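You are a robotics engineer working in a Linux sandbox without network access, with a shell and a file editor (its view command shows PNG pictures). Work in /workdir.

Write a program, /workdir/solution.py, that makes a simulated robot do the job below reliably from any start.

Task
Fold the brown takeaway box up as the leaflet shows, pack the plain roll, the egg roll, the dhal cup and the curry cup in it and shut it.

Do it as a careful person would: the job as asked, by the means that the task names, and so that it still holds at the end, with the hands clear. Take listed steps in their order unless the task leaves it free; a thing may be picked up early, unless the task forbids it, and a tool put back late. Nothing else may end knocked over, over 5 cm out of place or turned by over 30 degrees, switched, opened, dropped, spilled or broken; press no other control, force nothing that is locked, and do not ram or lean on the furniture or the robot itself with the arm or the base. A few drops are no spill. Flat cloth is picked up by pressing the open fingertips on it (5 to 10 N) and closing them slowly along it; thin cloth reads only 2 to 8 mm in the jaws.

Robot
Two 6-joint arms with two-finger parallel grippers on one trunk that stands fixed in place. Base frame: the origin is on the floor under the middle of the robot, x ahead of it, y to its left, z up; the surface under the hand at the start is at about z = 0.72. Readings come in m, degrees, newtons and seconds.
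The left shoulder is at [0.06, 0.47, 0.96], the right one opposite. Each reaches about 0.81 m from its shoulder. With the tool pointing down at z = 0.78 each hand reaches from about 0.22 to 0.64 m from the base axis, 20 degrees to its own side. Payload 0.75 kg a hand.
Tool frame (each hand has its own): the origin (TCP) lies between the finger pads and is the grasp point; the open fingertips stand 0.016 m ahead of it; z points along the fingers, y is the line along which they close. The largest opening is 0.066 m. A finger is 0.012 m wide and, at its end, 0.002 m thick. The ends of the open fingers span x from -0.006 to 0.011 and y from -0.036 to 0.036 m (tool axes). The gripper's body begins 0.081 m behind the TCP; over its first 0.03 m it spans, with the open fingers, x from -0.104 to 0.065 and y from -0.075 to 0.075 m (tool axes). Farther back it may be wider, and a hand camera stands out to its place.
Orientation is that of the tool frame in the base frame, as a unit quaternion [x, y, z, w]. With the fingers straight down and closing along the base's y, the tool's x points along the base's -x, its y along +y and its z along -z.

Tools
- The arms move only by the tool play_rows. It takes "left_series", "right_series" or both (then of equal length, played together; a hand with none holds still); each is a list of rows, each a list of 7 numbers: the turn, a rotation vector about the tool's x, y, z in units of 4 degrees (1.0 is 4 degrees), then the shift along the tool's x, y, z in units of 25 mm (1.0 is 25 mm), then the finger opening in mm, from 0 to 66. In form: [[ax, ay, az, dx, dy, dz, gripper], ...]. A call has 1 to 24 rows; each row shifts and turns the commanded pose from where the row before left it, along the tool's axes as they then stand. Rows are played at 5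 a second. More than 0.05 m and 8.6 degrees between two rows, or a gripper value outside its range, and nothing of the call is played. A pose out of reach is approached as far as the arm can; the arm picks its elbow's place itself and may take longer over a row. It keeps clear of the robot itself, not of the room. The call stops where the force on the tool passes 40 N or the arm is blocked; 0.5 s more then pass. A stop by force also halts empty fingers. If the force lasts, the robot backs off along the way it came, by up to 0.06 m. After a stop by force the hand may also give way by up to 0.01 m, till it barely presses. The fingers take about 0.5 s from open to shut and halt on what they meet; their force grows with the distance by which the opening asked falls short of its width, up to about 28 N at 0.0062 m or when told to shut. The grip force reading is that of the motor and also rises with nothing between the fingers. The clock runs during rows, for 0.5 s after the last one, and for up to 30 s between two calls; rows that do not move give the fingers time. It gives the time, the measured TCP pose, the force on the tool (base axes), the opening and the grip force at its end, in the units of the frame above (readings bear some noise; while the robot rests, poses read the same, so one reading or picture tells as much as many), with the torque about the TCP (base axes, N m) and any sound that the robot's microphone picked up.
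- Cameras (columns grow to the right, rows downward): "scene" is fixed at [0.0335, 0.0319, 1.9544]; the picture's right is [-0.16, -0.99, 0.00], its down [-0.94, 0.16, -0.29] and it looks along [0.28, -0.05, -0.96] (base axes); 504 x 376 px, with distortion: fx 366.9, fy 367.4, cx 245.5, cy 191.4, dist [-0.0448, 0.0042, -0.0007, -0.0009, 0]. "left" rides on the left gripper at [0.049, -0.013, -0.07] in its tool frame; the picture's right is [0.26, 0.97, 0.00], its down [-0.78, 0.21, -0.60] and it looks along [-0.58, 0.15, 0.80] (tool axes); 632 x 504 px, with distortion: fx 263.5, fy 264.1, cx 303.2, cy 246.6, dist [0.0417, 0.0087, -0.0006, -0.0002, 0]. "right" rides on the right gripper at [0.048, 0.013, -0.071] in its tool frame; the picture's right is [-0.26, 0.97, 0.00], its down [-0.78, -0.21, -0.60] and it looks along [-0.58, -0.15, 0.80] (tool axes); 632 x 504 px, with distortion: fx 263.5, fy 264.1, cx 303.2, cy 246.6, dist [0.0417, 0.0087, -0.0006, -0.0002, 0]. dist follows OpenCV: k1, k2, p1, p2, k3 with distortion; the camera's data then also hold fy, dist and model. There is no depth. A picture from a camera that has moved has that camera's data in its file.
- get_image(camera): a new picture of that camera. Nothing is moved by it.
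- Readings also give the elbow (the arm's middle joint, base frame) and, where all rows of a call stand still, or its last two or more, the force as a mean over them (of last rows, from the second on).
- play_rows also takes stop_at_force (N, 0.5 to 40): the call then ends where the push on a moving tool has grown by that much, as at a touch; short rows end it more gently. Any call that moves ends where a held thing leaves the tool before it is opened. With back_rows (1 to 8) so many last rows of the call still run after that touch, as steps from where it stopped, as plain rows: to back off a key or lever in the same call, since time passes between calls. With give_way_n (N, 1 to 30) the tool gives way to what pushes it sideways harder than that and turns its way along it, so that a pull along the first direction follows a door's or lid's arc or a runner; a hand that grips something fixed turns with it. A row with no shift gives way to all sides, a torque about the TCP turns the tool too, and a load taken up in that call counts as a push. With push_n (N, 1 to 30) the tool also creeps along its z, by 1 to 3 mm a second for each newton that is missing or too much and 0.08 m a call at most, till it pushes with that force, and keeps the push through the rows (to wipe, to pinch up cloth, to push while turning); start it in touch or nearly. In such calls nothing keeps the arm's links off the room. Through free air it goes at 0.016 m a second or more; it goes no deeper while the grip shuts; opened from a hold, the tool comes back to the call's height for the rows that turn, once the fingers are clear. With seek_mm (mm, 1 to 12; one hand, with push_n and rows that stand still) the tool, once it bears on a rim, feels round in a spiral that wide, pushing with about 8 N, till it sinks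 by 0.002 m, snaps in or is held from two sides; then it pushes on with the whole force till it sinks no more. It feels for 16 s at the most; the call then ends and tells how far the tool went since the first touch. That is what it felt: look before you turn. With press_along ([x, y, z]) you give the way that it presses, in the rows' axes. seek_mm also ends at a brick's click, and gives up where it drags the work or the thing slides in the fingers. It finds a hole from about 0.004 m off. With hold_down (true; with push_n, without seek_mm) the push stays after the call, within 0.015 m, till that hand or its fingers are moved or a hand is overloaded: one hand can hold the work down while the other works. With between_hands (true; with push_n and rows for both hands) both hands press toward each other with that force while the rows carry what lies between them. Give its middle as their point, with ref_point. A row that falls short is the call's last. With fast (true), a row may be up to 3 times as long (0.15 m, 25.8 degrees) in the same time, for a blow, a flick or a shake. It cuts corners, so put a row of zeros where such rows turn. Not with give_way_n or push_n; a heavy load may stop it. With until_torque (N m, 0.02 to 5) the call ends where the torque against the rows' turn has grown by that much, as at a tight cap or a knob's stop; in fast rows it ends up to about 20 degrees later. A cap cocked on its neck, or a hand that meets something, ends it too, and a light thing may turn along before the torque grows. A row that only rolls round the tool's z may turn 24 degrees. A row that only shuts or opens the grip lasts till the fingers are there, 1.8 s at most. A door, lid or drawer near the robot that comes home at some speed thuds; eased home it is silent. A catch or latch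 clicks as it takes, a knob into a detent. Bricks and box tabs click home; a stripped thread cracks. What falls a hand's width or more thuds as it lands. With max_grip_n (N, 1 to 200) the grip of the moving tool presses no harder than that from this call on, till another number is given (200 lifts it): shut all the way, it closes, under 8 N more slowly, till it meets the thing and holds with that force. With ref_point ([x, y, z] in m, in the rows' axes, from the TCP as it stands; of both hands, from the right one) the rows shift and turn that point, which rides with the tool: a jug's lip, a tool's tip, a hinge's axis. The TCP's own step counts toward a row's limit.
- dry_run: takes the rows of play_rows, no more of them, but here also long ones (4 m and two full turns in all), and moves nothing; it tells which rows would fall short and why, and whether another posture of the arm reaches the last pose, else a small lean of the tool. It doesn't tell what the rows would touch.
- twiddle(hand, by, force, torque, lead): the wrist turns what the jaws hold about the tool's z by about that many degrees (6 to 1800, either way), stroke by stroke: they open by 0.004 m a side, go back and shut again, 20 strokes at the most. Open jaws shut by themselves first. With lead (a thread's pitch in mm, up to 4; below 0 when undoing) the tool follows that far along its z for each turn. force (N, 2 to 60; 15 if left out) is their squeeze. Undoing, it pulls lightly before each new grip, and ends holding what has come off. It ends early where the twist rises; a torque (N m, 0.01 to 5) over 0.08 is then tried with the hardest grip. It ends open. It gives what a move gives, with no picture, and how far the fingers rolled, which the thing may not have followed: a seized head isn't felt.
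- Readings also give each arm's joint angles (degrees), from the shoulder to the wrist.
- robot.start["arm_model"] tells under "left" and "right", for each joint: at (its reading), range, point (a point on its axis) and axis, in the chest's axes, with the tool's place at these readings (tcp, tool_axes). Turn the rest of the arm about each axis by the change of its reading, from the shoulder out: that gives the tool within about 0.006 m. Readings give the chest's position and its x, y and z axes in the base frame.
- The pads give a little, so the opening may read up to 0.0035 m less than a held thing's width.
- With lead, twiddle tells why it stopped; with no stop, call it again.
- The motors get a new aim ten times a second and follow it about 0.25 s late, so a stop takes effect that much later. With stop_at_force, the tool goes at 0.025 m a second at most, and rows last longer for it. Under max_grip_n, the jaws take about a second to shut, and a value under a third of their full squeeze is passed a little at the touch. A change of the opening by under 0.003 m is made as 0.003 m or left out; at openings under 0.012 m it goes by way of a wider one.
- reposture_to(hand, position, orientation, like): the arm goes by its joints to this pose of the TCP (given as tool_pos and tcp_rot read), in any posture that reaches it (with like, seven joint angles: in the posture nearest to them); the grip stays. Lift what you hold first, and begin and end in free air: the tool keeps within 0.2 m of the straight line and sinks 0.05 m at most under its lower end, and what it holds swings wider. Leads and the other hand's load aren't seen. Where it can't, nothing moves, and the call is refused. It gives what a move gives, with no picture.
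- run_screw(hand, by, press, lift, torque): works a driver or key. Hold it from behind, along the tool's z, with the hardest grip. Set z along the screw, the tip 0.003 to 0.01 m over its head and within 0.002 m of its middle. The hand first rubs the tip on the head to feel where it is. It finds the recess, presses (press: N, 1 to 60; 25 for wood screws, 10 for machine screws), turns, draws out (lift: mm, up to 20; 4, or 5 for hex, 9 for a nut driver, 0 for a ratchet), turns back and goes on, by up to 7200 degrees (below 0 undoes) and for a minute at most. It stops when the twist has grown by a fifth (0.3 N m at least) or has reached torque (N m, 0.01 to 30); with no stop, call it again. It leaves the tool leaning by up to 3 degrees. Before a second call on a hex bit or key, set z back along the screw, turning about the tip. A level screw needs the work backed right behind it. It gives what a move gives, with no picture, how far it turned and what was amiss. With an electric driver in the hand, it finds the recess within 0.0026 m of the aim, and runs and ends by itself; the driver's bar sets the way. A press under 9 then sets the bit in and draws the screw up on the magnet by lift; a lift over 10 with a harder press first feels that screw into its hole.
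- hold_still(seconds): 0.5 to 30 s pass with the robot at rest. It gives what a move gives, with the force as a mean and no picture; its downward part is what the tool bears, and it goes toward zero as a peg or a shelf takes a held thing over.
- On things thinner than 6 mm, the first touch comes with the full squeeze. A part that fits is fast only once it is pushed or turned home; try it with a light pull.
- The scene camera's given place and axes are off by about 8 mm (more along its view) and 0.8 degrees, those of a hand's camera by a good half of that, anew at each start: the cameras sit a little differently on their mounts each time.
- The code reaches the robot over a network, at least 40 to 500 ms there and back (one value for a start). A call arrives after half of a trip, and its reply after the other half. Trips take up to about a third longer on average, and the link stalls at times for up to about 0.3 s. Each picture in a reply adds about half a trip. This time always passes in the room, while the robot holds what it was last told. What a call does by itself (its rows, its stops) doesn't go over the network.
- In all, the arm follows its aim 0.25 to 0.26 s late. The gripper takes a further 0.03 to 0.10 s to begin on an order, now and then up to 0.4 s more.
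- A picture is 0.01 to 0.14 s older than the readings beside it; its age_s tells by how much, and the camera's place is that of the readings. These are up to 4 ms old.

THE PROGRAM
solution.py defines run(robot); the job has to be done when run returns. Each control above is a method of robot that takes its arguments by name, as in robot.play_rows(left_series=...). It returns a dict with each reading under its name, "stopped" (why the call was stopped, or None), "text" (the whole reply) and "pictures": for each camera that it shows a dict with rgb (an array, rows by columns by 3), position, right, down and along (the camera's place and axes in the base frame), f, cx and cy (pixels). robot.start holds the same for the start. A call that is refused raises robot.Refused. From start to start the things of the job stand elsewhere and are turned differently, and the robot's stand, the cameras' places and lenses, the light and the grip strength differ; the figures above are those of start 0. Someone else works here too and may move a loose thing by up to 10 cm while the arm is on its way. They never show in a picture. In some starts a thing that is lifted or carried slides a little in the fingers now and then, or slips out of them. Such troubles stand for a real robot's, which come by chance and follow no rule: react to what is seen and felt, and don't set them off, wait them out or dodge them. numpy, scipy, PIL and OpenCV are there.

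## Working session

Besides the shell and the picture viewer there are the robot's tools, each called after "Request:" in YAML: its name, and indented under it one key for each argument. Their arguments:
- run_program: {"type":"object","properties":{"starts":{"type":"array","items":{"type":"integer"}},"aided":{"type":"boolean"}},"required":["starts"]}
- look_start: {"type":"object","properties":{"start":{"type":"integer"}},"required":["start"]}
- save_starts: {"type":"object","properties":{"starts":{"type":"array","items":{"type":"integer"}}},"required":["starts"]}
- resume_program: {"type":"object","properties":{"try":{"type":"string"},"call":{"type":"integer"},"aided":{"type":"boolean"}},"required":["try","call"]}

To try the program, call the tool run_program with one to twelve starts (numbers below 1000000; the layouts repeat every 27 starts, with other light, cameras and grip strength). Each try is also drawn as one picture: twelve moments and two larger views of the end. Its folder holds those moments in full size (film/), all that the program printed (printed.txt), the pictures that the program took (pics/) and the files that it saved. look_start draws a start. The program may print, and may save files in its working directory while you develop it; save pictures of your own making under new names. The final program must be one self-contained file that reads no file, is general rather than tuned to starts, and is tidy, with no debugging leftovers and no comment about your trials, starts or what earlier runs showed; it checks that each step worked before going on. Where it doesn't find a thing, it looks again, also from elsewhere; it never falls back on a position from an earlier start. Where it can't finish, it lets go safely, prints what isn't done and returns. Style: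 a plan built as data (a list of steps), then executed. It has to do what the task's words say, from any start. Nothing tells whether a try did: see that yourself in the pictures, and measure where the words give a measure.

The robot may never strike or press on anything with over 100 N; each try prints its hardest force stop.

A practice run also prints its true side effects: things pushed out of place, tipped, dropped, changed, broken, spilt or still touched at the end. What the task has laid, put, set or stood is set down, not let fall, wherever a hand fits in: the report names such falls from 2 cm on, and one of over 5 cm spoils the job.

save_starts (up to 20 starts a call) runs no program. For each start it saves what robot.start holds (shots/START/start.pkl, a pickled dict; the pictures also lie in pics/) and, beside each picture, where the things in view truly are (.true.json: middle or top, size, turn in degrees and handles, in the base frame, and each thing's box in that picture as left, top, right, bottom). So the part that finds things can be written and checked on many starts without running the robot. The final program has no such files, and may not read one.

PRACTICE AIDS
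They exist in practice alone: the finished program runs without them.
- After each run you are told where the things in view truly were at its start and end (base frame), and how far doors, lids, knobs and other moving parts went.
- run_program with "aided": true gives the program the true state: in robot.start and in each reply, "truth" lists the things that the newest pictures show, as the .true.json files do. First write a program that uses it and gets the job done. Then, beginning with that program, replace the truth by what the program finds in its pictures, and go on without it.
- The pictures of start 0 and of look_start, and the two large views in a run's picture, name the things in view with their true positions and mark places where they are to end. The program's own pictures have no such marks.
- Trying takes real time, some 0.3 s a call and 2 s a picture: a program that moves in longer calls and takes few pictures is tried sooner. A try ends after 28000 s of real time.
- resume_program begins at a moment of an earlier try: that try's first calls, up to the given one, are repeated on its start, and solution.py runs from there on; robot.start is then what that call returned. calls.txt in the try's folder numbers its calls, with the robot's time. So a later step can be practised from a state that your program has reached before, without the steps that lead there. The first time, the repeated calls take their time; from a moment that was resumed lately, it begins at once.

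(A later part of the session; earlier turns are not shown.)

Request:
run_program:
  starts: [51,55,59,61,63,65,69,70,71,72,73,74]
  aided: true

```text
start 51: the program ran to its end; ended at 1634 s after 693 calls; force stops 0; side effects: none; picture: runs/090_start51/film.png
truly, at the start (base frame, m): brown takeaway box middle [0.436, 0.309, 0.721], turned -18.0 degrees; plain roll middle [0.583, 0.122, 0.733], turned -89.0 degrees; brown takeaway box inside top [0.436, 0.311, 0.723], turned -18.0 degrees; egg roll middle [0.538, 0.034, 0.733], turned -108.0 degrees; dhal cup middle [0.327, 0.014, 0.734], turned 168.0 degrees; curry cup middle [0.401, 0.029, 0.734], turned -173.0 degrees; brown takeaway box back wall middle [0.47, 0.412, 0.721], turned to -0.0 degrees (shut 90.0, open 0.0); brown takeaway box inner wall middle [0.383, 0.15, 0.721], turned to -0.0 degrees (shut 90.0, open 0.0); folded orange t-shirt middle [0.519, -0.222, 0.749], turned -89.0 degrees; brown takeaway box left back ear middle [0.353, 0.45, 0.721], turned to 0.0 degrees (shut 90.0, open 0.0); brown takeaway box left side middle [0.319, 0.348, 0.721], turned to 0.0 degrees (shut 90.0, open 0.0); brown takeaway box wall top middle [0.392, 0.178, 0.721], turned to -0.0 degrees (shut 90.0, open 0.0); folded orange t-shirt middle [0.526, -0.219, 0.729], turned -91.0 degrees; brown takeaway box right back ear middle [0.586, 0.372, 0.721], turned to 0.0 degrees (shut 90.0, open 0.0); brown takeaway box right side middle [0.553, 0.27, 0.721], turned to 0.0 degrees (shut 90.0, open 0.0); brown takeaway box lid middle [0.503, 0.51, 0.721], turned to 0.0 degrees (shut 90.0, open 0.0)
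truly, at the end (base frame, m): brown takeaway box middle [0.453, 0.107, 0.721], turned 0.0 degrees; plain roll middle [0.51, 0.093, 0.736], turned 1.0 degrees; brown takeaway box inside top [0.453, 0.109, 0.723], turned 0.0 degrees; egg roll middle [0.406, 0.092, 0.736], turned 1.0 degrees; dhal cup middle [0.455, 0.08, 0.737], turned 49.0 degrees; curry cup middle [0.452, 0.143, 0.737], turned -113.0 degrees; brown takeaway box wall top middle [0.453, 0.028, 0.775], turned to 82.8 degrees (shut 90.0, open 0.0); brown takeaway box inner wall middle [0.453, 0.032, 0.749], turned to 96.4 degrees (shut 90.0, open 0.0); brown takeaway box front wall middle [0.453, 0.025, 0.748], turned to 89.5 degrees (shut 90.0, open 0.0); brown takeaway box left side middle [0.358, 0.107, 0.748], turned to 91.4 degrees (shut 90.0, open 0.0); brown takeaway box left lid wing middle [0.363, 0.178, 0.833], turned to 95.0 degrees (shut 90.0, open 0.0); brown takeaway box lid flap middle [0.454, 0.171, 0.931], turned to -5.6 degrees (shut 90.0, open 0.0); brown takeaway box lid middle [0.454, 0.198, 0.836], turned to 55.6 degrees (shut 90.0, open 0.0); brown takeaway box left back ear middle [0.387, 0.186, 0.747], turned to 88.4 degrees (shut 90.0, open 0.0); brown takeaway box right side middle [0.549, 0.107, 0.748], turned to 91.4 degrees (shut 90.0, open 0.0); brown takeaway box right lid wing middle [0.544, 0.178, 0.833], turned to 95.3 degrees (shut 90.0, open 0.0)
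truly, parts that move: brown takeaway box back wall turns from 90 (shut) to 0 (open) degrees: -0 at the start, -1.9 to 90.5 on the way, 51.9 at the end; brown takeaway box inner wall turns from 90 (shut) to 0 (open) degrees: -0 at the start, -0 to 108.2 on the way, 96.4 at the end; brown takeaway box left back ear turns from 90 (shut) to 0 (open) degrees: 0 at the start, -16.6 to 145.1 on the way, 88.4 at the end; brown takeaway box left side turns from 90 (shut) to 0 (open) degrees: 0 at the start, 0 to 142.2 on the way, 91.4 at the end; brown takeaway box wall top turns from 90 (shut) to 0 (open) degrees: -0 at the start, -0 to 98 on the way, 82.8 at the end; brown takeaway box right back ear turns from 90 (shut) to 0 (open) degrees: 0 at the start, -6.9 to 148.8 on the way, 88.6 at the end; brown takeaway box right side turns from 90 (shut) to 0 (open) degrees: 0 at the start, 0 to 138 on the way, 91.4 at the end; brown takeaway box lid turns from 90 (shut) to 0 (open) degrees: 0 at the start, -0.8 to 92.4 on the way, 55.6 at the end

start 55: the program ran to its end; ended at 1865 s after 769 calls; force stops 0; side effects: none; picture: runs/090_start55/film.png
truly, at the start (base frame, m): brown takeaway box middle [0.39, 0.238, 0.721], turned 34.0 degrees; plain roll middle [0.454, -0.042, 0.733], turned -96.0 degrees; brown takeaway box inside top [0.389, 0.239, 0.723], turned 34.0 degrees; egg roll middle [0.567, -0.149, 0.733], turned -89.0 degrees; dhal cup middle [0.319, -0.037, 0.734], turned -106.0 degrees; curry cup middle [0.285, -0.127, 0.734], turned -118.0 degrees; brown takeaway box back wall middle [0.33, 0.328, 0.721], turned to -0.0 degrees (shut 90.0, open 0.0); brown takeaway box front wall middle [0.45, 0.148, 0.721], turned to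 -0.0 degrees (shut 90.0, open 0.0); brown takeaway box right side middle [0.493, 0.306, 0.721], turned to -0.0 degrees (shut 90.0, open 0.0); brown takeaway box left side middle [0.288, 0.17, 0.721], turned to 0.0 degrees (shut 90.0, open 0.0); brown takeaway box wall top middle [0.467, 0.123, 0.721], turned to -0.0 degrees (shut 90.0, open 0.0); brown takeaway box right back ear middle [0.433, 0.396, 0.721], turned to 0.0 degrees (shut 90.0, open 0.0); brown takeaway box left back ear middle [0.228, 0.259, 0.721], turned to 0.0 degrees (shut 90.0, open 0.0); brown takeaway box right front ear middle [0.552, 0.217, 0.721], turned to -0.0 degrees (shut 90.0, open 0.0); brown takeaway box left front ear middle [0.348, 0.08, 0.721], turned to -0.0 degrees (shut 90.0, open 0.0); brown takeaway box inner wall middle [0.483, 0.099, 0.721], turned to -0.0 degrees (shut 90.0, open 0.0)
truly, at the end (base frame, m): yellow day tag middle [0.202, 0.643, 0.748], turned -90.0 degrees; blue tub lid middle [0.397, 0.671, 0.736], turned 3.0 degrees; peg holder middle [0.202, 0.685, 0.729], turned -90.0 degrees; folded orange t-shirt middle [0.469, -0.372, 0.749], turned -89.0 degrees; folded orange t-shirt middle [0.476, -0.369, 0.729], turned -91.0 degrees; brown takeaway box back wall middle [0.419, 0.235, 0.748], turned to 87.8 degrees (shut 90.0, open 0.0)
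truly, parts that move: brown takeaway box back wall turns from 90 (shut) to 0 (open) degrees: -0 at the start, -2 to 90.5 on the way, 87.8 at the end; brown takeaway box front wall turns from 90 (shut) to 0 (open) degrees: -0 at the start, -0 to 90.6 on the way, 89.5 at the end; brown takeaway box right side turns from 90 (shut) to 0 (open) degrees: -0 at the start, -0 to 145.8 on the way, 89.7 at the end; brown takeaway box left side turns from 90 (shut) to 0 (open) degrees: 0 at the start, 0 to 139.1 on the way, 89.7 at the end; brown takeaway box wall top turns from 90 (shut) to 0 (open) degrees: -0 at the start, -0 to 98.3 on the way, 81.5 at the end; brown takeaway box right back ear turns from 90 (shut) to 0 (open) degrees: 0 at the start, -27.6 to 151 on the way, 89.8 at the end; brown takeaway box left back ear turns from 90 (shut) to 0 (open) degrees: 0 at the start, -9.3 to 145 on the way, 89.8 at the end; brown takeaway box right front ear turns from 90 (shut) to 0 (open) degrees: -0 at the start, -27.7 to 145.2 on the way, 89.6 at the end

start 59: the program ran to its end; ended at 1642 s after 681 calls; force stops 0; side effects: none; picture: runs/090_start59/film.png
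truly, at the start (base frame, m): brown takeaway box middle [0.526, 0.331, 0.721], turned -7.0 degrees; plain roll middle [0.381, 0.043, 0.733], turned 172.0 degrees; brown takeaway box inside top [0.526, 0.333, 0.723], turned -7.0 degrees; egg roll middle [0.604, 0.055, 0.733], turned -106.0 degrees; dhal cup middle [0.467, 0.05, 0.734], turned -167.0 degrees; curry cup middle [0.51, -0.032, 0.734], turned 65.0 degrees; brown takeaway box left side middle [0.404, 0.345, 0.721], turned to 0.0 degrees (shut 90.0, open 0.0); brown takeaway box left back ear middle [0.417, 0.452, 0.721], turned to 0.0 degrees (shut 90.0, open 0.0); brown takeaway box left front ear middle [0.391, 0.239, 0.721], turned to -0.0 degrees (shut 90.0, open 0.0); brown takeaway box back wall middle [0.539, 0.438, 0.721], turned to -0.0 degrees (shut 90.0, open 0.0); brown takeaway box front wall middle [0.513, 0.223, 0.721], turned to -0.0 degrees (shut 90.0, open 0.0); folded orange t-shirt middle [0.519, -0.272, 0.749], turned -89.0 degrees; brown takeaway box left lid wing middle [0.44, 0.557, 0.721], turned to 0.0 degrees (shut 90.0, open 0.0); brown takeaway box wall top middle [0.51, 0.194, 0.721], turned to -0.0 degrees (shut 90.0, open 0.0); brown takeaway box inner wall middle [0.506, 0.165, 0.721], turned to -0.0 degrees (shut 90.0, open 0.0); folded orange t-shirt middle [0.526, -0.269, 0.729], turned -91.0 degrees
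truly, at the end (base frame, m): yellow day tag middle [0.252, 0.743, 0.748], turned -90.0 degrees; blue tub lid middle [0.445, 0.76, 0.736], turned 0.0 degrees; peg holder middle [0.252, 0.785, 0.729], turned -90.0 degrees; folded orange t-shirt middle [0.519, -0.272, 0.749], turned -89.0 degrees; brown takeaway box back wall middle [0.417, 0.244, 0.748], turned to 87.8 degrees (shut 90.0, open 0.0); folded orange t-shirt middle [0.526, -0.269, 0.729], turned -91.0 degrees
truly, parts that move: brown takeaway box left side turns from 90 (shut) to 0 (open) degrees: 0 at the start, 0 to 142.3 on the way, 89.7 at the end; brown takeaway box left back ear turns from 90 (shut) to 0 (open) degrees: 0 at the start, -17 to 142.9 on the way, 89.7 at the end; brown takeaway box left front ear turns from 90 (shut) to 0 (open) degrees: -0 at the start, -17 to 146.5 on the way, 89.6 at the end; brown takeaway box back wall turns from 90 (shut) to 0 (open) degrees: -0 at the start, -1.9 to 90.5 on the way, 87.8 at the end; brown takeaway box front wall turns from 90 (shut) to 0 (open) degrees: -0 at the start, -0 to 90.6 on the way, 89.5 at the end; brown takeaway box left lid wing turns from 90 (shut) to 0 (open) degrees: 0 at the start, 0 to 163.3 on the way, 94.8 at the end; brown takeaway box wall top turns from 90 (shut) to 0 (open) degrees: -0 at the start, -0 to 98.4 on the way, 82.4 at the end; brown takeaway box inner wall turns from 90 (shut) to 0 (open) degrees: -0 at the start, -0 to 108.7 on the way, 96.8 at the end

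start 61: the program ran to its end; ended at 1540 s after 645 calls; force stops 0; side effects: none; picture: runs/090_start61/film.png
truly, at the start (base frame, m): brown takeaway box middle [0.409, 0.204, 0.721], turned 17.0 degrees; plain roll middle [0.56, -0.072, 0.733], turned -88.0 degrees; brown takeaway box inside top [0.408, 0.205, 0.723], turned 17.0 degrees; egg roll middle [0.506, -0.141, 0.733], turned 101.0 degrees; dhal cup middle [0.391, -0.068, 0.734], turned 39.0 degrees; curry cup middle [0.297, -0.099, 0.734], turned -3.0 degrees; brown takeaway box left side middle [0.291, 0.168, 0.721], turned to 0.0 degrees (shut 90.0, open 0.0); brown takeaway box inner wall middle [0.458, 0.043, 0.721], turned to -0.0 degrees (shut 90.0, open 0.0); brown takeaway box front wall middle [0.44, 0.1, 0.721], turned to -0.0 degrees (shut 90.0, open 0.0); brown takeaway box back wall middle [0.377, 0.307, 0.721], turned to -0.0 degrees (shut 90.0, open 0.0); brown takeaway box left front ear middle [0.322, 0.065, 0.721], turned to -0.0 degrees (shut 90.0, open 0.0); brown takeaway box wall top middle [0.449, 0.072, 0.721], turned to -0.0 degrees (shut 90.0, open 0.0); brown takeaway box left back ear middle [0.259, 0.27, 0.721], turned to 0.0 degrees (shut 90.0, open 0.0); brown takeaway box right side middle [0.526, 0.24, 0.721], turned to 0.0 degrees (shut 90.0, open 0.0); brown takeaway box right front ear middle [0.558, 0.137, 0.721], turned to -0.0 degrees (shut 90.0, open 0.0); brown takeaway box right back ear middle [0.495, 0.343, 0.721], turned to 0.0 degrees (shut 90.0, open 0.0)
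truly, at the end (base frame, m): blue tub lid middle [0.398, 0.672, 0.736], turned 4.0 degrees; yellow day tag middle [0.202, 0.643, 0.748], turned -90.0 degrees; peg holder middle [0.202, 0.685, 0.729], turned -90.0 degrees; folded orange t-shirt middle [0.469, -0.372, 0.749], turned -89.0 degrees; folded orange t-shirt middle [0.476, -0.369, 0.729], turned -91.0 degrees; long divider middle [0.271, 0.91, 0.743], turned -90.0 degrees; short divider middle [0.235, 0.91, 0.743], turned -90.0 degrees; brown takeaway box back wall middle [0.42, 0.234, 0.748], turned to 87.8 degrees (shut 90.0, open 0.0); short divider middle [0.199, 0.91, 0.743], turned -90.0 degrees; divider rack middle [0.235, 0.91, 0.729], turned -90.0 degrees
truly, parts that move: brown takeaway box left side turns from 90 (shut) to 0 (open) degrees: 0 at the start, 0 to 137.3 on the way, 89.7 at the end; brown takeaway box inner wall turns from 90 (shut) to 0 (open) degrees: -0 at the start, -0 to 108.9 on the way, 96.2 at the end; brown takeaway box front wall turns from 90 (shut) to 0 (open) degrees: -0 at the start, -0 to 90.6 on the way, 89.5 at the end; brown takeaway box back wall turns from 90 (shut) to 0 (open) degrees: -0 at the start, -2 to 90.5 on the way, 87.8 at the end; brown takeaway box left front ear turns from 90 (shut) to 0 (open) degrees: -0 at the start, -5.4 to 151.4 on the way, 89.6 at the end; brown takeaway box wall top turns from 90 (shut) to 0 (open) degrees: -0 at the start, -0 to 97.4 on the way, 83 at the end; brown takeaway box left back ear turns from 90 (shut) to 0 (open) degrees: 0 at the start, -5.4 to 146.9 on the way, 89.7 at the end; brown takeaway box right side turns from 90 (shut) to 0 (open) degrees: 0 at the start, 0 to 137.2 on the way, 89.7 at the end

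start 63: the program ran to its end; ended at 1688 s after 647 calls; force stops 0; side effects: none; picture: runs/090_start63/film.png
truly, at the start (base frame, m): brown takeaway box middle [0.443, 0.223, 0.721], turned 4.0 degrees; plain roll middle [0.566, -0.079, 0.733], turned -52.0 degrees; brown takeaway box inside top [0.443, 0.224, 0.723], turned 4.0 degrees; egg roll middle [0.443, -0.054, 0.733], turned -177.0 degrees; dhal cup middle [0.3, 0.035, 0.734], turned -22.0 degrees; curry cup middle [0.293, -0.087, 0.734], turned 95.0 degrees; brown takeaway box left side middle [0.32, 0.215, 0.721], turned to 0.0 degrees (shut 90.0, open 0.0); brown takeaway box left front ear middle [0.327, 0.108, 0.721], turned to -0.0 degrees (shut 90.0, open 0.0); brown takeaway box front wall middle [0.45, 0.115, 0.721], turned to -0.0 degrees (shut 90.0, open 0.0); brown takeaway box left back ear middle [0.314, 0.322, 0.721], turned to 0.0 degrees (shut 90.0, open 0.0); brown takeaway box wall top middle [0.452, 0.085, 0.721], turned to -0.0 degrees (shut 90.0, open 0.0); brown takeaway box back wall middle [0.436, 0.331, 0.721], turned to -0.0 degrees (shut 90.0, open 0.0); brown takeaway box inner wall middle [0.453, 0.055, 0.721], turned to -0.0 degrees (shut 90.0, open 0.0); brown takeaway box right side middle [0.566, 0.23, 0.721], turned to 0.0 degrees (shut 90.0, open 0.0); brown takeaway box right front ear middle [0.573, 0.123, 0.721], turned to -0.0 degrees (shut 90.0, open 0.0); brown takeaway box left lid wing middle [0.318, 0.43, 0.721], turned to 0.0 degrees (shut 90.0, open 0.0)
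truly, at the end (base frame, m): blue tub lid middle [0.395, 0.71, 0.736], turned 0.0 degrees; folded orange t-shirt middle [0.469, -0.322, 0.749], turned -89.0 degrees; folded orange t-shirt middle [0.476, -0.319, 0.729], turned -91.0 degrees; brown takeaway box back wall middle [0.418, 0.245, 0.748], turned to 87.8 degrees (shut 90.0, open 0.0)
truly, parts that move: brown takeaway box left side turns from 90 (shut) to 0 (open) degrees: 0 at the start, 0 to 140.6 on the way, 89.7 at the end; brown takeaway box left front ear turns from 90 (shut) to 0 (open) degrees: -0 at the start, -12.4 to 148.6 on the way, 89.6 at the end; brown takeaway box front wall turns from 90 (shut) to 0 (open) degrees: -0 at the start, -0 to 90.7 on the way, 89.5 at the end; brown takeaway box left back ear turns from 90 (shut) to 0 (open) degrees: 0 at the start, -12.4 to 149.4 on the way, 89.7 at the end; brown takeaway box wall top turns from 90 (shut) to 0 (open) degrees: -0 at the start, -0 to 97.4 on the way, 82.7 at the end; brown takeaway box back wall turns from 90 (shut) to 0 (open) degrees: -0 at the start, -1.8 to 90.5 on the way, 87.8 at the end; brown takeaway box inner wall turns from 90 (shut) to 0 (open) degrees: -0 at the start, -0 to 108.7 on the way, 96.5 at the end; brown takeaway box right side turns from 90 (shut) to 0 (open) degrees: 0 at the start, 0 to 141.7 on the way, 89 at the end

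start 65: the program ran to its end; ended at 1579 s after 642 calls; force stops 0; side effects: none; picture: runs/090_start65/film.png
truly, at the start (base frame, m): brown takeaway box middle [0.502, 0.264, 0.721], turned 13.0 degrees; plain roll middle [0.555, -0.011, 0.733], turned -93.0 degrees; brown takeaway box inside top [0.502, 0.266, 0.723], turned 13.0 degrees; egg roll middle [0.418, 0.017, 0.733], turned -95.0 degrees; dhal cup middle [0.302, -0.086, 0.734], turned -118.0 degrees; curry cup middle [0.387, -0.078, 0.734], turned 125.0 degrees; brown takeaway box left side middle [0.382, 0.237, 0.721], turned to 0.0 degrees (shut 90.0, open 0.0); brown takeaway box left back ear middle [0.359, 0.342, 0.721], turned to 0.0 degrees (shut 90.0, open 0.0); brown takeaway box left front ear middle [0.406, 0.132, 0.721], turned to -0.0 degrees (shut 90.0, open 0.0); brown takeaway box back wall middle [0.479, 0.37, 0.721], turned to -0.0 degrees (shut 90.0, open 0.0); brown takeaway box front wall middle [0.526, 0.159, 0.721], turned to -0.0 degrees (shut 90.0, open 0.0); brown takeaway box wall top middle [0.533, 0.13, 0.721], turned to -0.0 degrees (shut 90.0, open 0.0); brown takeaway box left lid wing middle [0.345, 0.449, 0.721], turned to 0.0 degrees (shut 90.0, open 0.0); brown takeaway box inner wall middle [0.539, 0.101, 0.721], turned to -0.0 degrees (shut 90.0, open 0.0); brown takeaway box lid middle [0.456, 0.47, 0.721], turned to 0.0 degrees (shut 90.0, open 0.0); brown takeaway box right side middle [0.623, 0.291, 0.721], turned to 0.0 degrees (shut 90.0, open 0.0)
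truly, at the end (base frame, m): brown takeaway box middle [0.41, 0.156, 0.721], turned -2.0 degrees; blue tub lid middle [0.395, 0.71, 0.736], turned 0.0 degrees; peg holder middle [0.202, 0.735, 0.729], turned -90.0 degrees; folded orange t-shirt middle [0.469, -0.322, 0.749], turned -89.0 degrees; folded orange t-shirt middle [0.476, -0.319, 0.729], turned -91.0 degrees; brown takeaway box back wall middle [0.413, 0.239, 0.748], turned to 87.8 degrees (shut 90.0, open 0.0)
truly, parts that move: brown takeaway box left side turns from 90 (shut) to 0 (open) degrees: 0 at the start, 0 to 142.7 on the way, 89.7 at the end; brown takeaway box left back ear turns from 90 (shut) to 0 (open) degrees: 0 at the start, -18 to 148.5 on the way, 89.7 at the end; brown takeaway box left front ear turns from 90 (shut) to 0 (open) degrees: -0 at the start, -18.1 to 149.8 on the way, 89.6 at the end; brown takeaway box back wall turns from 90 (shut) to 0 (open) degrees: -0 at the start, -2 to 90.5 on the way, 87.8 at the end; brown takeaway box front wall turns from 90 (shut) to 0 (open) degrees: -0 at the start, -0 to 90.6 on the way, 89.5 at the end; brown takeaway box wall top turns from 90 (shut) to 0 (open) degrees: -0 at the start, -0 to 97.6 on the way, 82.4 at the end; brown takeaway box left lid wing turns from 90 (shut) to 0 (open) degrees: 0 at the start, 0 to 162.9 on the way, 95 at the end; brown takeaway box inner wall turns from 90 (shut) to 0 (open) degrees: -0 at the start, -0 to 108.8 on the way, 96.8 at the end

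start 69: the program ran to its end; ended at 1516 s after 656 calls; force stops 0; side effects: none; picture: runs/090_start69/film.png
truly, at the start (base frame, m): brown takeaway box middle [0.38, 0.24, 0.721], turned 11.0 degrees; plain roll middle [0.536, 0.005, 0.733], turned -106.0 degrees; brown takeaway box inside top [0.38, 0.241, 0.723], turned 11.0 degrees; egg roll middle [0.453, -0.104, 0.733], turned -84.0 degrees; dhal cup middle [0.329, -0.025, 0.734], turned 146.0 degrees; curry cup middle [0.429, -0.027, 0.734], turned 96.0 degrees; brown takeaway box back wall middle [0.361, 0.346, 0.721], turned to -0.0 degrees (shut 90.0, open 0.0); brown takeaway box left side middle [0.259, 0.217, 0.721], turned to 0.0 degrees (shut 90.0, open 0.0); brown takeaway box right side middle [0.502, 0.262, 0.721], turned to 0.0 degrees (shut 90.0, open 0.0); brown takeaway box left back ear middle [0.24, 0.323, 0.721], turned to 0.0 degrees (shut 90.0, open 0.0); brown takeaway box right back ear middle [0.482, 0.368, 0.721], turned to 0.0 degrees (shut 90.0, open 0.0); brown takeaway box front wall middle [0.4, 0.133, 0.721], turned to -0.0 degrees (shut 90.0, open 0.0); brown takeaway box inner wall middle [0.411, 0.075, 0.721], turned to -0.0 degrees (shut 90.0, open 0.0); brown takeaway box lid middle [0.342, 0.447, 0.721], turned to -0.0 degrees (shut 90.0, open 0.0); brown takeaway box wall top middle [0.406, 0.104, 0.721], turned to -0.0 degrees (shut 90.0, open 0.0); folded orange t-shirt middle [0.469, -0.322, 0.749], turned -89.0 degrees
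truly, at the end (base frame, m): yellow day tag middle [0.202, 0.693, 0.748], turned -90.0 degrees; blue tub lid middle [0.395, 0.71, 0.736], turned 0.0 degrees; peg holder middle [0.202, 0.735, 0.729], turned -90.0 degrees; folded orange t-shirt middle [0.469, -0.322, 0.749], turned -89.0 degrees; folded orange t-shirt middle [0.476, -0.319, 0.729], turned -91.0 degrees; brown takeaway box back wall middle [0.42, 0.242, 0.748], turned to 87.8 degrees (shut 90.0, open 0.0)
truly, parts that move: brown takeaway box back wall turns from 90 (shut) to 0 (open) degrees: -0 at the start, -2 to 90.5 on the way, 87.8 at the end; brown takeaway box left side turns from 90 (shut) to 0 (open) degrees: 0 at the start, 0 to 140.5 on the way, 89.7 at the end; brown takeaway box right side turns from 90 (shut) to 0 (open) degrees: 0 at the start, 0 to 138.9 on the way, 89.7 at the end; brown takeaway box left back ear turns from 90 (shut) to 0 (open) degrees: 0 at the start, -12.1 to 145.9 on the way, 89.8 at the end; brown takeaway box right back ear turns from 90 (shut) to 0 (open) degrees: 0 at the start, -8.7 to 152.7 on the way, 89.8 at the end; brown takeaway box front wall turns from 90 (shut) to 0 (open) degrees: -0 at the start, -0 to 90.6 on the way, 89.5 at the end; brown takeaway box inner wall turns from 90 (shut) to 0 (open) degrees: -0 at the start, -0.2 to 108.9 on the way, 97.3 at the end; brown takeaway box lid turns from 90 (shut) to 0 (open) degrees: -0 at the start, -0.7 to 94.7 on the way, 94.7 at the end

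start 70: the program ran to its end; ended at 1804 s after 728 calls; force stops 0; side effects: none; picture: runs/090_start70/film.png
truly, at the start (base frame, m): brown takeaway box middle [0.467, 0.192, 0.721], turned 18.0 degrees; plain roll middle [0.528, -0.052, 0.733], turned -111.0 degrees; brown takeaway box inside top [0.467, 0.193, 0.723], turned 18.0 degrees; egg roll middle [0.584, -0.136, 0.733], turned -90.0 degrees; dhal cup middle [0.359, -0.048, 0.734], turned -127.0 degrees; curry cup middle [0.351, -0.148, 0.734], turned 170.0 degrees; brown takeaway box left side middle [0.35, 0.154, 0.721], turned to 0.0 degrees (shut 90.0, open 0.0); brown takeaway box left front ear middle [0.383, 0.052, 0.721], turned to -0.0 degrees (shut 90.0, open 0.0); brown takeaway box left back ear middle [0.318, 0.257, 0.721], turned to 0.0 degrees (shut 90.0, open 0.0); brown takeaway box front wall middle [0.5, 0.088, 0.721], turned to -0.0 degrees (shut 90.0, open 0.0); brown takeaway box back wall middle [0.435, 0.295, 0.721], turned to -0.0 degrees (shut 90.0, open 0.0); brown takeaway box wall top middle [0.509, 0.06, 0.721], turned to -0.0 degrees (shut 90.0, open 0.0); brown takeaway box inner wall middle [0.518, 0.032, 0.721], turned to -0.0 degrees (shut 90.0, open 0.0); brown takeaway box left lid wing middle [0.295, 0.362, 0.721], turned to 0.0 degrees (shut 90.0, open 0.0); folded orange t-shirt middle [0.519, -0.372, 0.749], turned -89.0 degrees; brown takeaway box lid middle [0.403, 0.393, 0.721], turned to 0.0 degrees (shut 90.0, open 0.0)
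truly, at the end (base frame, m): yellow day tag middle [0.252, 0.643, 0.748], turned -90.0 degrees; peg holder middle [0.252, 0.685, 0.729], turned -90.0 degrees; blue tub lid middle [0.445, 0.66, 0.736], turned 0.0 degrees; folded orange t-shirt middle [0.519, -0.372, 0.749], turned -89.0 degrees; folded orange t-shirt middle [0.526, -0.369, 0.729], turned -91.0 degrees; long divider middle [0.321, 0.91, 0.743], turned -90.0 degrees; short divider middle [0.285, 0.91, 0.743], turned -90.0 degrees; short divider middle [0.249, 0.91, 0.743], turned -90.0 degrees; divider rack middle [0.285, 0.91, 0.729], turned -90.0 degrees; brown takeaway box back wall middle [0.412, 0.241, 0.748], turned to 87.8 degrees (shut 90.0, open 0.0)
truly, parts that move: brown takeaway box left side turns from 90 (shut) to 0 (open) degrees: 0 at the start, 0 to 138.4 on the way, 89.7 at the end; brown takeaway box left front ear turns from 90 (shut) to 0 (open) degrees: -0 at the start, -7.8 to 151.8 on the way, 89.6 at the end; brown takeaway box left back ear turns from 90 (shut) to 0 (open) degrees: 0 at the start, -7.8 to 148.6 on the way, 89.8 at the end; brown takeaway box front wall turns from 90 (shut) to 0 (open) degrees: -0 at the start, -0 to 90.6 on the way, 89.5 at the end; brown takeaway box back wall turns from 90 (shut) to 0 (open) degrees: -0 at the start, -1.9 to 90.5 on the way, 87.8 at the end; brown takeaway box wall top turns from 90 (shut) to 0 (open) degrees: -0 at the start, -0 to 98.5 on the way, 81.3 at the end; brown takeaway box inner wall turns from 90 (shut) to 0 (open) degrees: -0 at the start, -0 to 109.7 on the way, 97.8 at the end; brown takeaway box left lid wing turns from 90 (shut) to 0 (open) degrees: 0 at the start, 0 to 162.4 on the way, 94.6 at the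 end

start 71: the program ran to its end; ended at 1595 s after 666 calls; force stops 1, the hardest at 40 N; side effects: none; picture: runs/090_start71/film.png
truly, at the start (base frame, m): brown takeaway box middle [0.417, 0.207, 0.721], turned -3.0 degrees; plain roll middle [0.489, -0.044, 0.733], turned -88.0 degrees; brown takeaway box inside top [0.417, 0.209, 0.723], turned -3.0 degrees; egg roll middle [0.553, -0.154, 0.733], turned -91.0 degrees; dhal cup middle [0.33, -0.102, 0.734], turned 67.0 degrees; curry cup middle [0.422, -0.109, 0.734], turned -92.0 degrees; brown takeaway box front wall middle [0.413, 0.099, 0.721], turned to -0.0 degrees (shut 90.0, open 0.0); brown takeaway box left side middle [0.294, 0.213, 0.721], turned to -0.0 degrees (shut 90.0, open 0.0); brown takeaway box wall top middle [0.411, 0.069, 0.721], turned to -0.0 degrees (shut 90.0, open 0.0); brown takeaway box left front ear middle [0.29, 0.105, 0.721], turned to -0.0 degrees (shut 90.0, open 0.0); brown takeaway box inner wall middle [0.41, 0.04, 0.721], turned to -0.0 degrees (shut 90.0, open 0.0); brown takeaway box back wall middle [0.422, 0.316, 0.721], turned to -0.0 degrees (shut 90.0, open 0.0); brown takeaway box right side middle [0.54, 0.202, 0.721], turned to 0.0 degrees (shut 90.0, open 0.0); brown takeaway box left back ear middle [0.299, 0.32, 0.721], turned to 0.0 degrees (shut 90.0, open 0.0); brown takeaway box right front ear middle [0.536, 0.095, 0.721], turned to -0.0 degrees (shut 90.0, open 0.0); brown takeaway box right back ear middle [0.545, 0.31, 0.721], turned to 0.0 degrees (shut 90.0, open 0.0)
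truly, at the end (base frame, m): yellow day tag middle [0.252, 0.643, 0.748], turned -90.0 degrees; peg holder middle [0.252, 0.685, 0.729], turned -90.0 degrees; blue tub lid middle [0.445, 0.66, 0.736], turned 0.0 degrees; folded orange t-shirt middle [0.519, -0.372, 0.749], turned -89.0 degrees; folded orange t-shirt middle [0.526, -0.369, 0.729], turned -91.0 degrees; long divider middle [0.321, 0.91, 0.743], turned -90.0 degrees; short divider middle [0.285, 0.91, 0.743], turned -90.0 degrees; short divider middle [0.249, 0.91, 0.743], turned -90.0 degrees; divider rack middle [0.285, 0.91, 0.729], turned -90.0 degrees; brown takeaway box back wall middle [0.418, 0.244, 0.748], turned to 87.9 degrees (shut 90.0, open 0.0)
truly, parts that move: brown takeaway box front wall turns from 90 (shut) to 0 (open) degrees: -0 at the start, -0 to 90.6 on the way, 89.5 at the end; brown takeaway box left side turns from 90 (shut) to 0 (open) degrees: -0 at the start, -0 to 142.1 on the way, 89.7 at the end; brown takeaway box wall top turns from 90 (shut) to 0 (open) degrees: -0 at the start, -0 to 98.2 on the way, 82.2 at the end; brown takeaway box left front ear turns from 90 (shut) to 0 (open) degrees: -0 at the start, -16.5 to 150 on the way, 89.6 at the end; brown takeaway box inner wall turns from 90 (shut) to 0 (open) degrees: -0 at the start, -0 to 108.6 on the way, 96.9 at the end; brown takeaway box back wall turns from 90 (shut) to 0 (open) degrees: -0 at the start, -2 to 90.5 on the way, 87.9 at the end; brown takeaway box right side turns from 90 (shut) to 0 (open) degrees: 0 at the start, 0 to 139.3 on the way, 89.7 at the end; brown takeaway box left back ear turns from 90 (shut) to 0 (open) degrees: 0 at the start, -16.4 to 148 on the way, 89.5 at the end

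start 72: the program ran to its end; ended at 1644 s after 695 calls; force stops 0; side effects: none; picture: runs/090_start72/film.png
truly, at the start (base frame, m): brown takeaway box middle [0.466, 0.272, 0.721], turned 16.0 degrees; plain roll middle [0.497, 0.009, 0.733], turned -98.0 degrees; brown takeaway box inside top [0.466, 0.273, 0.723], turned 16.0 degrees; egg roll middle [0.552, -0.072, 0.733], turned -79.0 degrees; dhal cup middle [0.319, -0.092, 0.734], turned 85.0 degrees; curry cup middle [0.349, 0.039, 0.734], turned -31.0 degrees; brown takeaway box left side middle [0.348, 0.238, 0.721], turned to 0.0 degrees (shut 90.0, open 0.0); brown takeaway box left back ear middle [0.319, 0.342, 0.721], turned to 0.0 degrees (shut 90.0, open 0.0); brown takeaway box back wall middle [0.437, 0.376, 0.721], turned to -0.0 degrees (shut 90.0, open 0.0); brown takeaway box left front ear middle [0.377, 0.135, 0.721], turned to -0.0 degrees (shut 90.0, open 0.0); brown takeaway box left lid wing middle [0.3, 0.447, 0.721], turned to 0.0 degrees (shut 90.0, open 0.0); brown takeaway box front wall middle [0.496, 0.167, 0.721], turned to -0.0 degrees (shut 90.0, open 0.0); brown takeaway box wall top middle [0.504, 0.139, 0.721], turned to -0.0 degrees (shut 90.0, open 0.0); brown takeaway box lid middle [0.409, 0.475, 0.721], turned to 0.0 degrees (shut 90.0, open 0.0); brown takeaway box inner wall middle [0.512, 0.11, 0.721], turned to -0.0 degrees (shut 90.0, open 0.0); brown takeaway box right side middle [0.585, 0.305, 0.721], turned to 0.0 degrees (shut 90.0, open 0.0)
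truly, at the end (base frame, m): blue tub lid middle [0.395, 0.71, 0.736], turned 0.0 degrees; peg holder middle [0.202, 0.735, 0.729], turned -90.0 degrees; folded orange t-shirt middle [0.469, -0.322, 0.749], turned -89.0 degrees; folded orange t-shirt middle [0.476, -0.319, 0.729], turned -91.0 degrees; brown takeaway box back wall middle [0.424, 0.244, 0.748], turned to 87.8 degrees (shut 90.0, open 0.0)
truly, parts that move: brown takeaway box left side turns from 90 (shut) to 0 (open) degrees: 0 at the start, 0 to 141.7 on the way, 89.8 at the end; brown takeaway box left back ear turns from 90 (shut) to 0 (open) degrees: 0 at the start, -14.7 to 148.8 on the way, 89.5 at the end; brown takeaway box back wall turns from 90 (shut) to 0 (open) degrees: -0 at the start, -2 to 90.5 on the way, 87.8 at the end; brown takeaway box left front ear turns from 90 (shut) to 0 (open) degrees: -0 at the start, -14.7 to 150.9 on the way, 89.6 at the end; brown takeaway box left lid wing turns from 90 (shut) to 0 (open) degrees: 0 at the start, 0 to 162.3 on the way, 92.2 at the end; brown takeaway box front wall turns from 90 (shut) to 0 (open) degrees: -0 at the start, -0 to 90.6 on the way, 89.5 at the end; brown takeaway box wall top turns from 90 (shut) to 0 (open) degrees: -0 at the start, -0 to 98.4 on the way, 81.8 at the end; brown takeaway box lid turns from 90 (shut) to 0 (open) degrees: 0 at the start, -0.8 to 94.7 on the way, 94.7 at the end

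start 73: the program ran to its end; ended at 1513 s after 654 calls; force stops 1, the hardest at 40 N; side effects: none; picture: runs/090_start73/film.png
truly, at the start (base frame, m): brown takeaway box middle [0.441, 0.344, 0.721], turned 10.0 degrees; plain roll middle [0.42, 0.048, 0.733], turned -93.0 degrees; brown takeaway box inside top [0.44, 0.346, 0.723], turned 10.0 degrees; egg roll middle [0.598, 0.059, 0.733], turned -90.0 degrees; dhal cup middle [0.305, -0.014, 0.734], turned -155.0 degrees; curry cup middle [0.288, 0.093, 0.734], turned 8.0 degrees; brown takeaway box back wall middle [0.423, 0.451, 0.721], turned to -0.0 degrees (shut 90.0, open 0.0); brown takeaway box left back ear middle [0.302, 0.429, 0.721], turned to 0.0 degrees (shut 90.0, open 0.0); brown takeaway box left side middle [0.319, 0.323, 0.721], turned to 0.0 degrees (shut 90.0, open 0.0); brown takeaway box right back ear middle [0.544, 0.47, 0.721], turned to 0.0 degrees (shut 90.0, open 0.0); brown takeaway box right side middle [0.562, 0.364, 0.721], turned to 0.0 degrees (shut 90.0, open 0.0); brown takeaway box lid middle [0.406, 0.552, 0.721], turned to 0.0 degrees (shut 90.0, open 0.0); brown takeaway box front wall middle [0.459, 0.237, 0.721], turned to -0.0 degrees (shut 90.0, open 0.0); brown takeaway box left lid wing middle [0.294, 0.537, 0.721], turned to 0.0 degrees (shut 90.0, open 0.0); brown takeaway box wall top middle [0.464, 0.208, 0.721], turned to -0.0 degrees (shut 90.0, open 0.0); brown takeaway box left front ear middle [0.337, 0.217, 0.721], turned to -0.0 degrees (shut 90.0, open 0.0)
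truly, at the end (base frame, m): blue tub lid middle [0.395, 0.76, 0.736], turned 0.0 degrees; peg holder middle [0.202, 0.785, 0.729], turned -90.0 degrees; folded orange t-shirt middle [0.469, -0.272, 0.749], turned -89.0 degrees; brown takeaway box back wall middle [0.421, 0.233, 0.748], turned to 87.8 degrees (shut 90.0, open 0.0); folded orange t-shirt middle [0.476, -0.269, 0.729], turned -91.0 degrees
truly, parts that move: brown takeaway box back wall turns from 90 (shut) to 0 (open) degrees: -0 at the start, -2 to 90.5 on the way, 87.8 at the end; brown takeaway box left back ear turns from 90 (shut) to 0 (open) degrees: 0 at the start, -15.6 to 140.5 on the way, 89.7 at the end; brown takeaway box left side turns from 90 (shut) to 0 (open) degrees: 0 at the start, 0 to 142 on the way, 89.7 at the end; brown takeaway box right back ear turns from 90 (shut) to 0 (open) degrees: 0 at the start, -7.1 to 149.7 on the way, 89.8 at the end; brown takeaway box right side turns from 90 (shut) to 0 (open) degrees: 0 at the start, 0 to 138.1 on the way, 89.7 at the end; brown takeaway box lid turns from 90 (shut) to 0 (open) degrees: 0 at the start, -0.8 to 94.7 on the way, 94.7 at the end; brown takeaway box front wall turns from 90 (shut) to 0 (open) degrees: -0 at the start, -0 to 90.6 on the way, 89.5 at the end; brown takeaway box left lid wing turns from 90 (shut) to 0 (open) degrees: 0 at the start, 0 to 162.2 on the way, 95 at the end

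start 74: the program ran to its end; ended at 1568 s after 653 calls; force stops 0; side effects: none; picture: runs/090_start74/film.png
truly, at the start (base frame, m): brown takeaway box middle [0.396, 0.225, 0.721], turned 22.0 degrees; plain roll middle [0.481, 0.006, 0.733], turned -90.0 degrees; brown takeaway box inside top [0.396, 0.227, 0.723], turned 22.0 degrees; egg roll middle [0.53, -0.081, 0.733], turned -97.0 degrees; dhal cup middle [0.423, -0.098, 0.734], turned 15.0 degrees; curry cup middle [0.316, -0.016, 0.734], turned 175.0 degrees; brown takeaway box back wall middle [0.356, 0.326, 0.721], turned to -0.0 degrees (shut 90.0, open 0.0); brown takeaway box left side middle [0.282, 0.18, 0.721], turned to 0.0 degrees (shut 90.0, open 0.0); brown takeaway box left back ear middle [0.242, 0.28, 0.721], turned to 0.0 degrees (shut 90.0, open 0.0); brown takeaway box front wall middle [0.436, 0.125, 0.721], turned to -0.0 degrees (shut 90.0, open 0.0); brown takeaway box left front ear middle [0.322, 0.08, 0.721], turned to -0.0 degrees (shut 90.0, open 0.0); brown takeaway box lid middle [0.318, 0.422, 0.721], turned to -0.0 degrees (shut 90.0, open 0.0); brown takeaway box left lid wing middle [0.213, 0.383, 0.721], turned to 0.0 degrees (shut 90.0, open 0.0); brown takeaway box right side middle [0.511, 0.271, 0.721], turned to 0.0 degrees (shut 90.0, open 0.0); brown takeaway box right back ear middle [0.471, 0.371, 0.721], turned to 0.0 degrees (shut 90.0, open 0.0); brown takeaway box wall top middle [0.447, 0.097, 0.721], turned to -0.0 degrees (shut 90.0, open 0.0)
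truly, at the end (base frame, m): blue tub lid middle [0.395, 0.71, 0.736], turned 0.0 degrees; folded orange t-shirt middle [0.469, -0.322, 0.749], turned -89.0 degrees; folded orange t-shirt middle [0.476, -0.319, 0.729], turned -91.0 degrees; brown takeaway box back wall middle [0.417, 0.242, 0.748], turned to 87.8 degrees (shut 90.0, open 0.0)
truly, parts that move: brown takeaway box back wall turns from 90 (shut) to 0 (open) degrees: -0 at the start, -1.9 to 90.5 on the way, 87.8 at the end; brown takeaway box left side turns from 90 (shut) to 0 (open) degrees: 0 at the start, 0 to 139.8 on the way, 89.7 at the end; brown takeaway box left back ear turns from 90 (shut) to 0 (open) degrees: 0 at the start, -11.9 to 148.7 on the way, 89.7 at the end; brown takeaway box front wall turns from 90 (shut) to 0 (open) degrees: -0 at the start, -0.2 to 90.6 on the way, 89.5 at the end; brown takeaway box left front ear turns from 90 (shut) to 0 (open) degrees: -0 at the start, -11.7 to 150.9 on the way, 89.6 at the end; brown takeaway box lid turns from 90 (shut) to 0 (open) degrees: -0 at the start, -0.9 to 94.7 on the way, 94.7 at the end; brown takeaway box left lid wing turns from 90 (shut) to 0 (open) degrees: 0 at the start, 0 to 161.4 on the way, 93.6 at the end; brown takeaway box right side turns from 90 (shut) to 0 (open) degrees: 0 at the start, 0 to 142.6 on the way, 89.7 at the end
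```

```bash
cd /workdir && for d in runs/090_start*; do echo "-- $d"; grep -nE "^[a-z].*: |^!!|^== end|^The box|^Not done|Traceback" $d/out.txt | cut -c1-220; done
```

```text
-- runs/090_start51
692:shut the lid: the lid has sprung open
733:!! <run_path>.Trouble: the lid has sprung open
734:== end (after #693, 2802s) RS=91 LS=91 RFE=90 LFE=90 RBE=89 LBE=88 FW=90 WT=83 IW=96 BW=52 lid=56 RLW=95 LLW=95 LF=-6
-- runs/090_start55
183:fold a side up: the right side does not stay up
817:The box is folded, packed and shut.
819:== end (after #769, 3103s) RS=90 LS=90 RFE=90 LFE=90 RBE=90 LBE=90 FW=90 WT=82 IW=98 BW=88 lid=95 RLW=93 LLW=95 LF=85
-- runs/090_start59
722:The box is folded, packed and shut.
724:== end (after #681, 2752s) RS=90 LS=90 RFE=90 LFE=90 RBE=90 LBE=90 FW=90 WT=82 IW=97 BW=88 lid=95 RLW=93 LLW=95 LF=85
-- runs/090_start61
682:The box is folded, packed and shut.
684:== end (after #645, 2710s) RS=90 LS=90 RFE=90 LFE=90 RBE=90 LBE=90 FW=90 WT=83 IW=96 BW=88 lid=95 RLW=94 LLW=95 LF=85
-- runs/090_start63
686:The box is folded, packed and shut.
688:== end (after #647, 2749s) RS=89 LS=90 RFE=90 LFE=90 RBE=90 LBE=90 FW=90 WT=83 IW=96 BW=88 lid=95 RLW=94 LLW=96 LF=85
-- runs/090_start65
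679:The box is folded, packed and shut.
681:== end (after #642, 2640s) RS=90 LS=90 RFE=90 LFE=90 RBE=90 LBE=90 FW=90 WT=82 IW=97 BW=88 lid=95 RLW=94 LLW=95 LF=85
-- runs/090_start69
695:The box is folded, packed and shut.
697:== end (after #656, 2610s) RS=90 LS=90 RFE=90 LFE=90 RBE=90 LBE=90 FW=90 WT=82 IW=97 BW=88 lid=95 RLW=95 LLW=95 LF=85
-- runs/090_start70
769:The box is folded, packed and shut.
771:== end (after #728, 2911s) RS=90 LS=90 RFE=90 LFE=90 RBE=90 LBE=90 FW=90 WT=81 IW=98 BW=88 lid=95 RLW=95 LLW=95 LF=85
-- runs/090_start71
707:The box is folded, packed and shut.
709:== end (after #666, 2654s) RS=90 LS=90 RFE=90 LFE=90 RBE=90 LBE=90 FW=90 WT=82 IW=97 BW=88 lid=94 RLW=92 LLW=95 LF=85
-- runs/090_start72
693:shut the lid: the lid has sprung open
735:The box is folded, packed and shut.
737:== end (after #695, 2817s) RS=90 LS=90 RFE=90 LFE=90 RBE=90 LBE=90 FW=90 WT=82 IW=97 BW=88 lid=95 RLW=92 LLW=92 LF=85
-- runs/090_start73
691:The box is folded, packed and shut.
693:== end (after #654, 2661s) RS=90 LS=90 RFE=90 LFE=90 RBE=90 LBE=90 FW=90 WT=82 IW=97 BW=88 lid=95 RLW=96 LLW=95 LF=85
-- runs/090_start74
690:The box is folded, packed and shut.
692:== end (after #653, 2617s) RS=90 LS=90 RFE=90 LFE=90 RBE=90 LBE=90 FW=90 WT=83 IW=96 BW=88 lid=95 RLW=93 LLW=94 LF=85
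```

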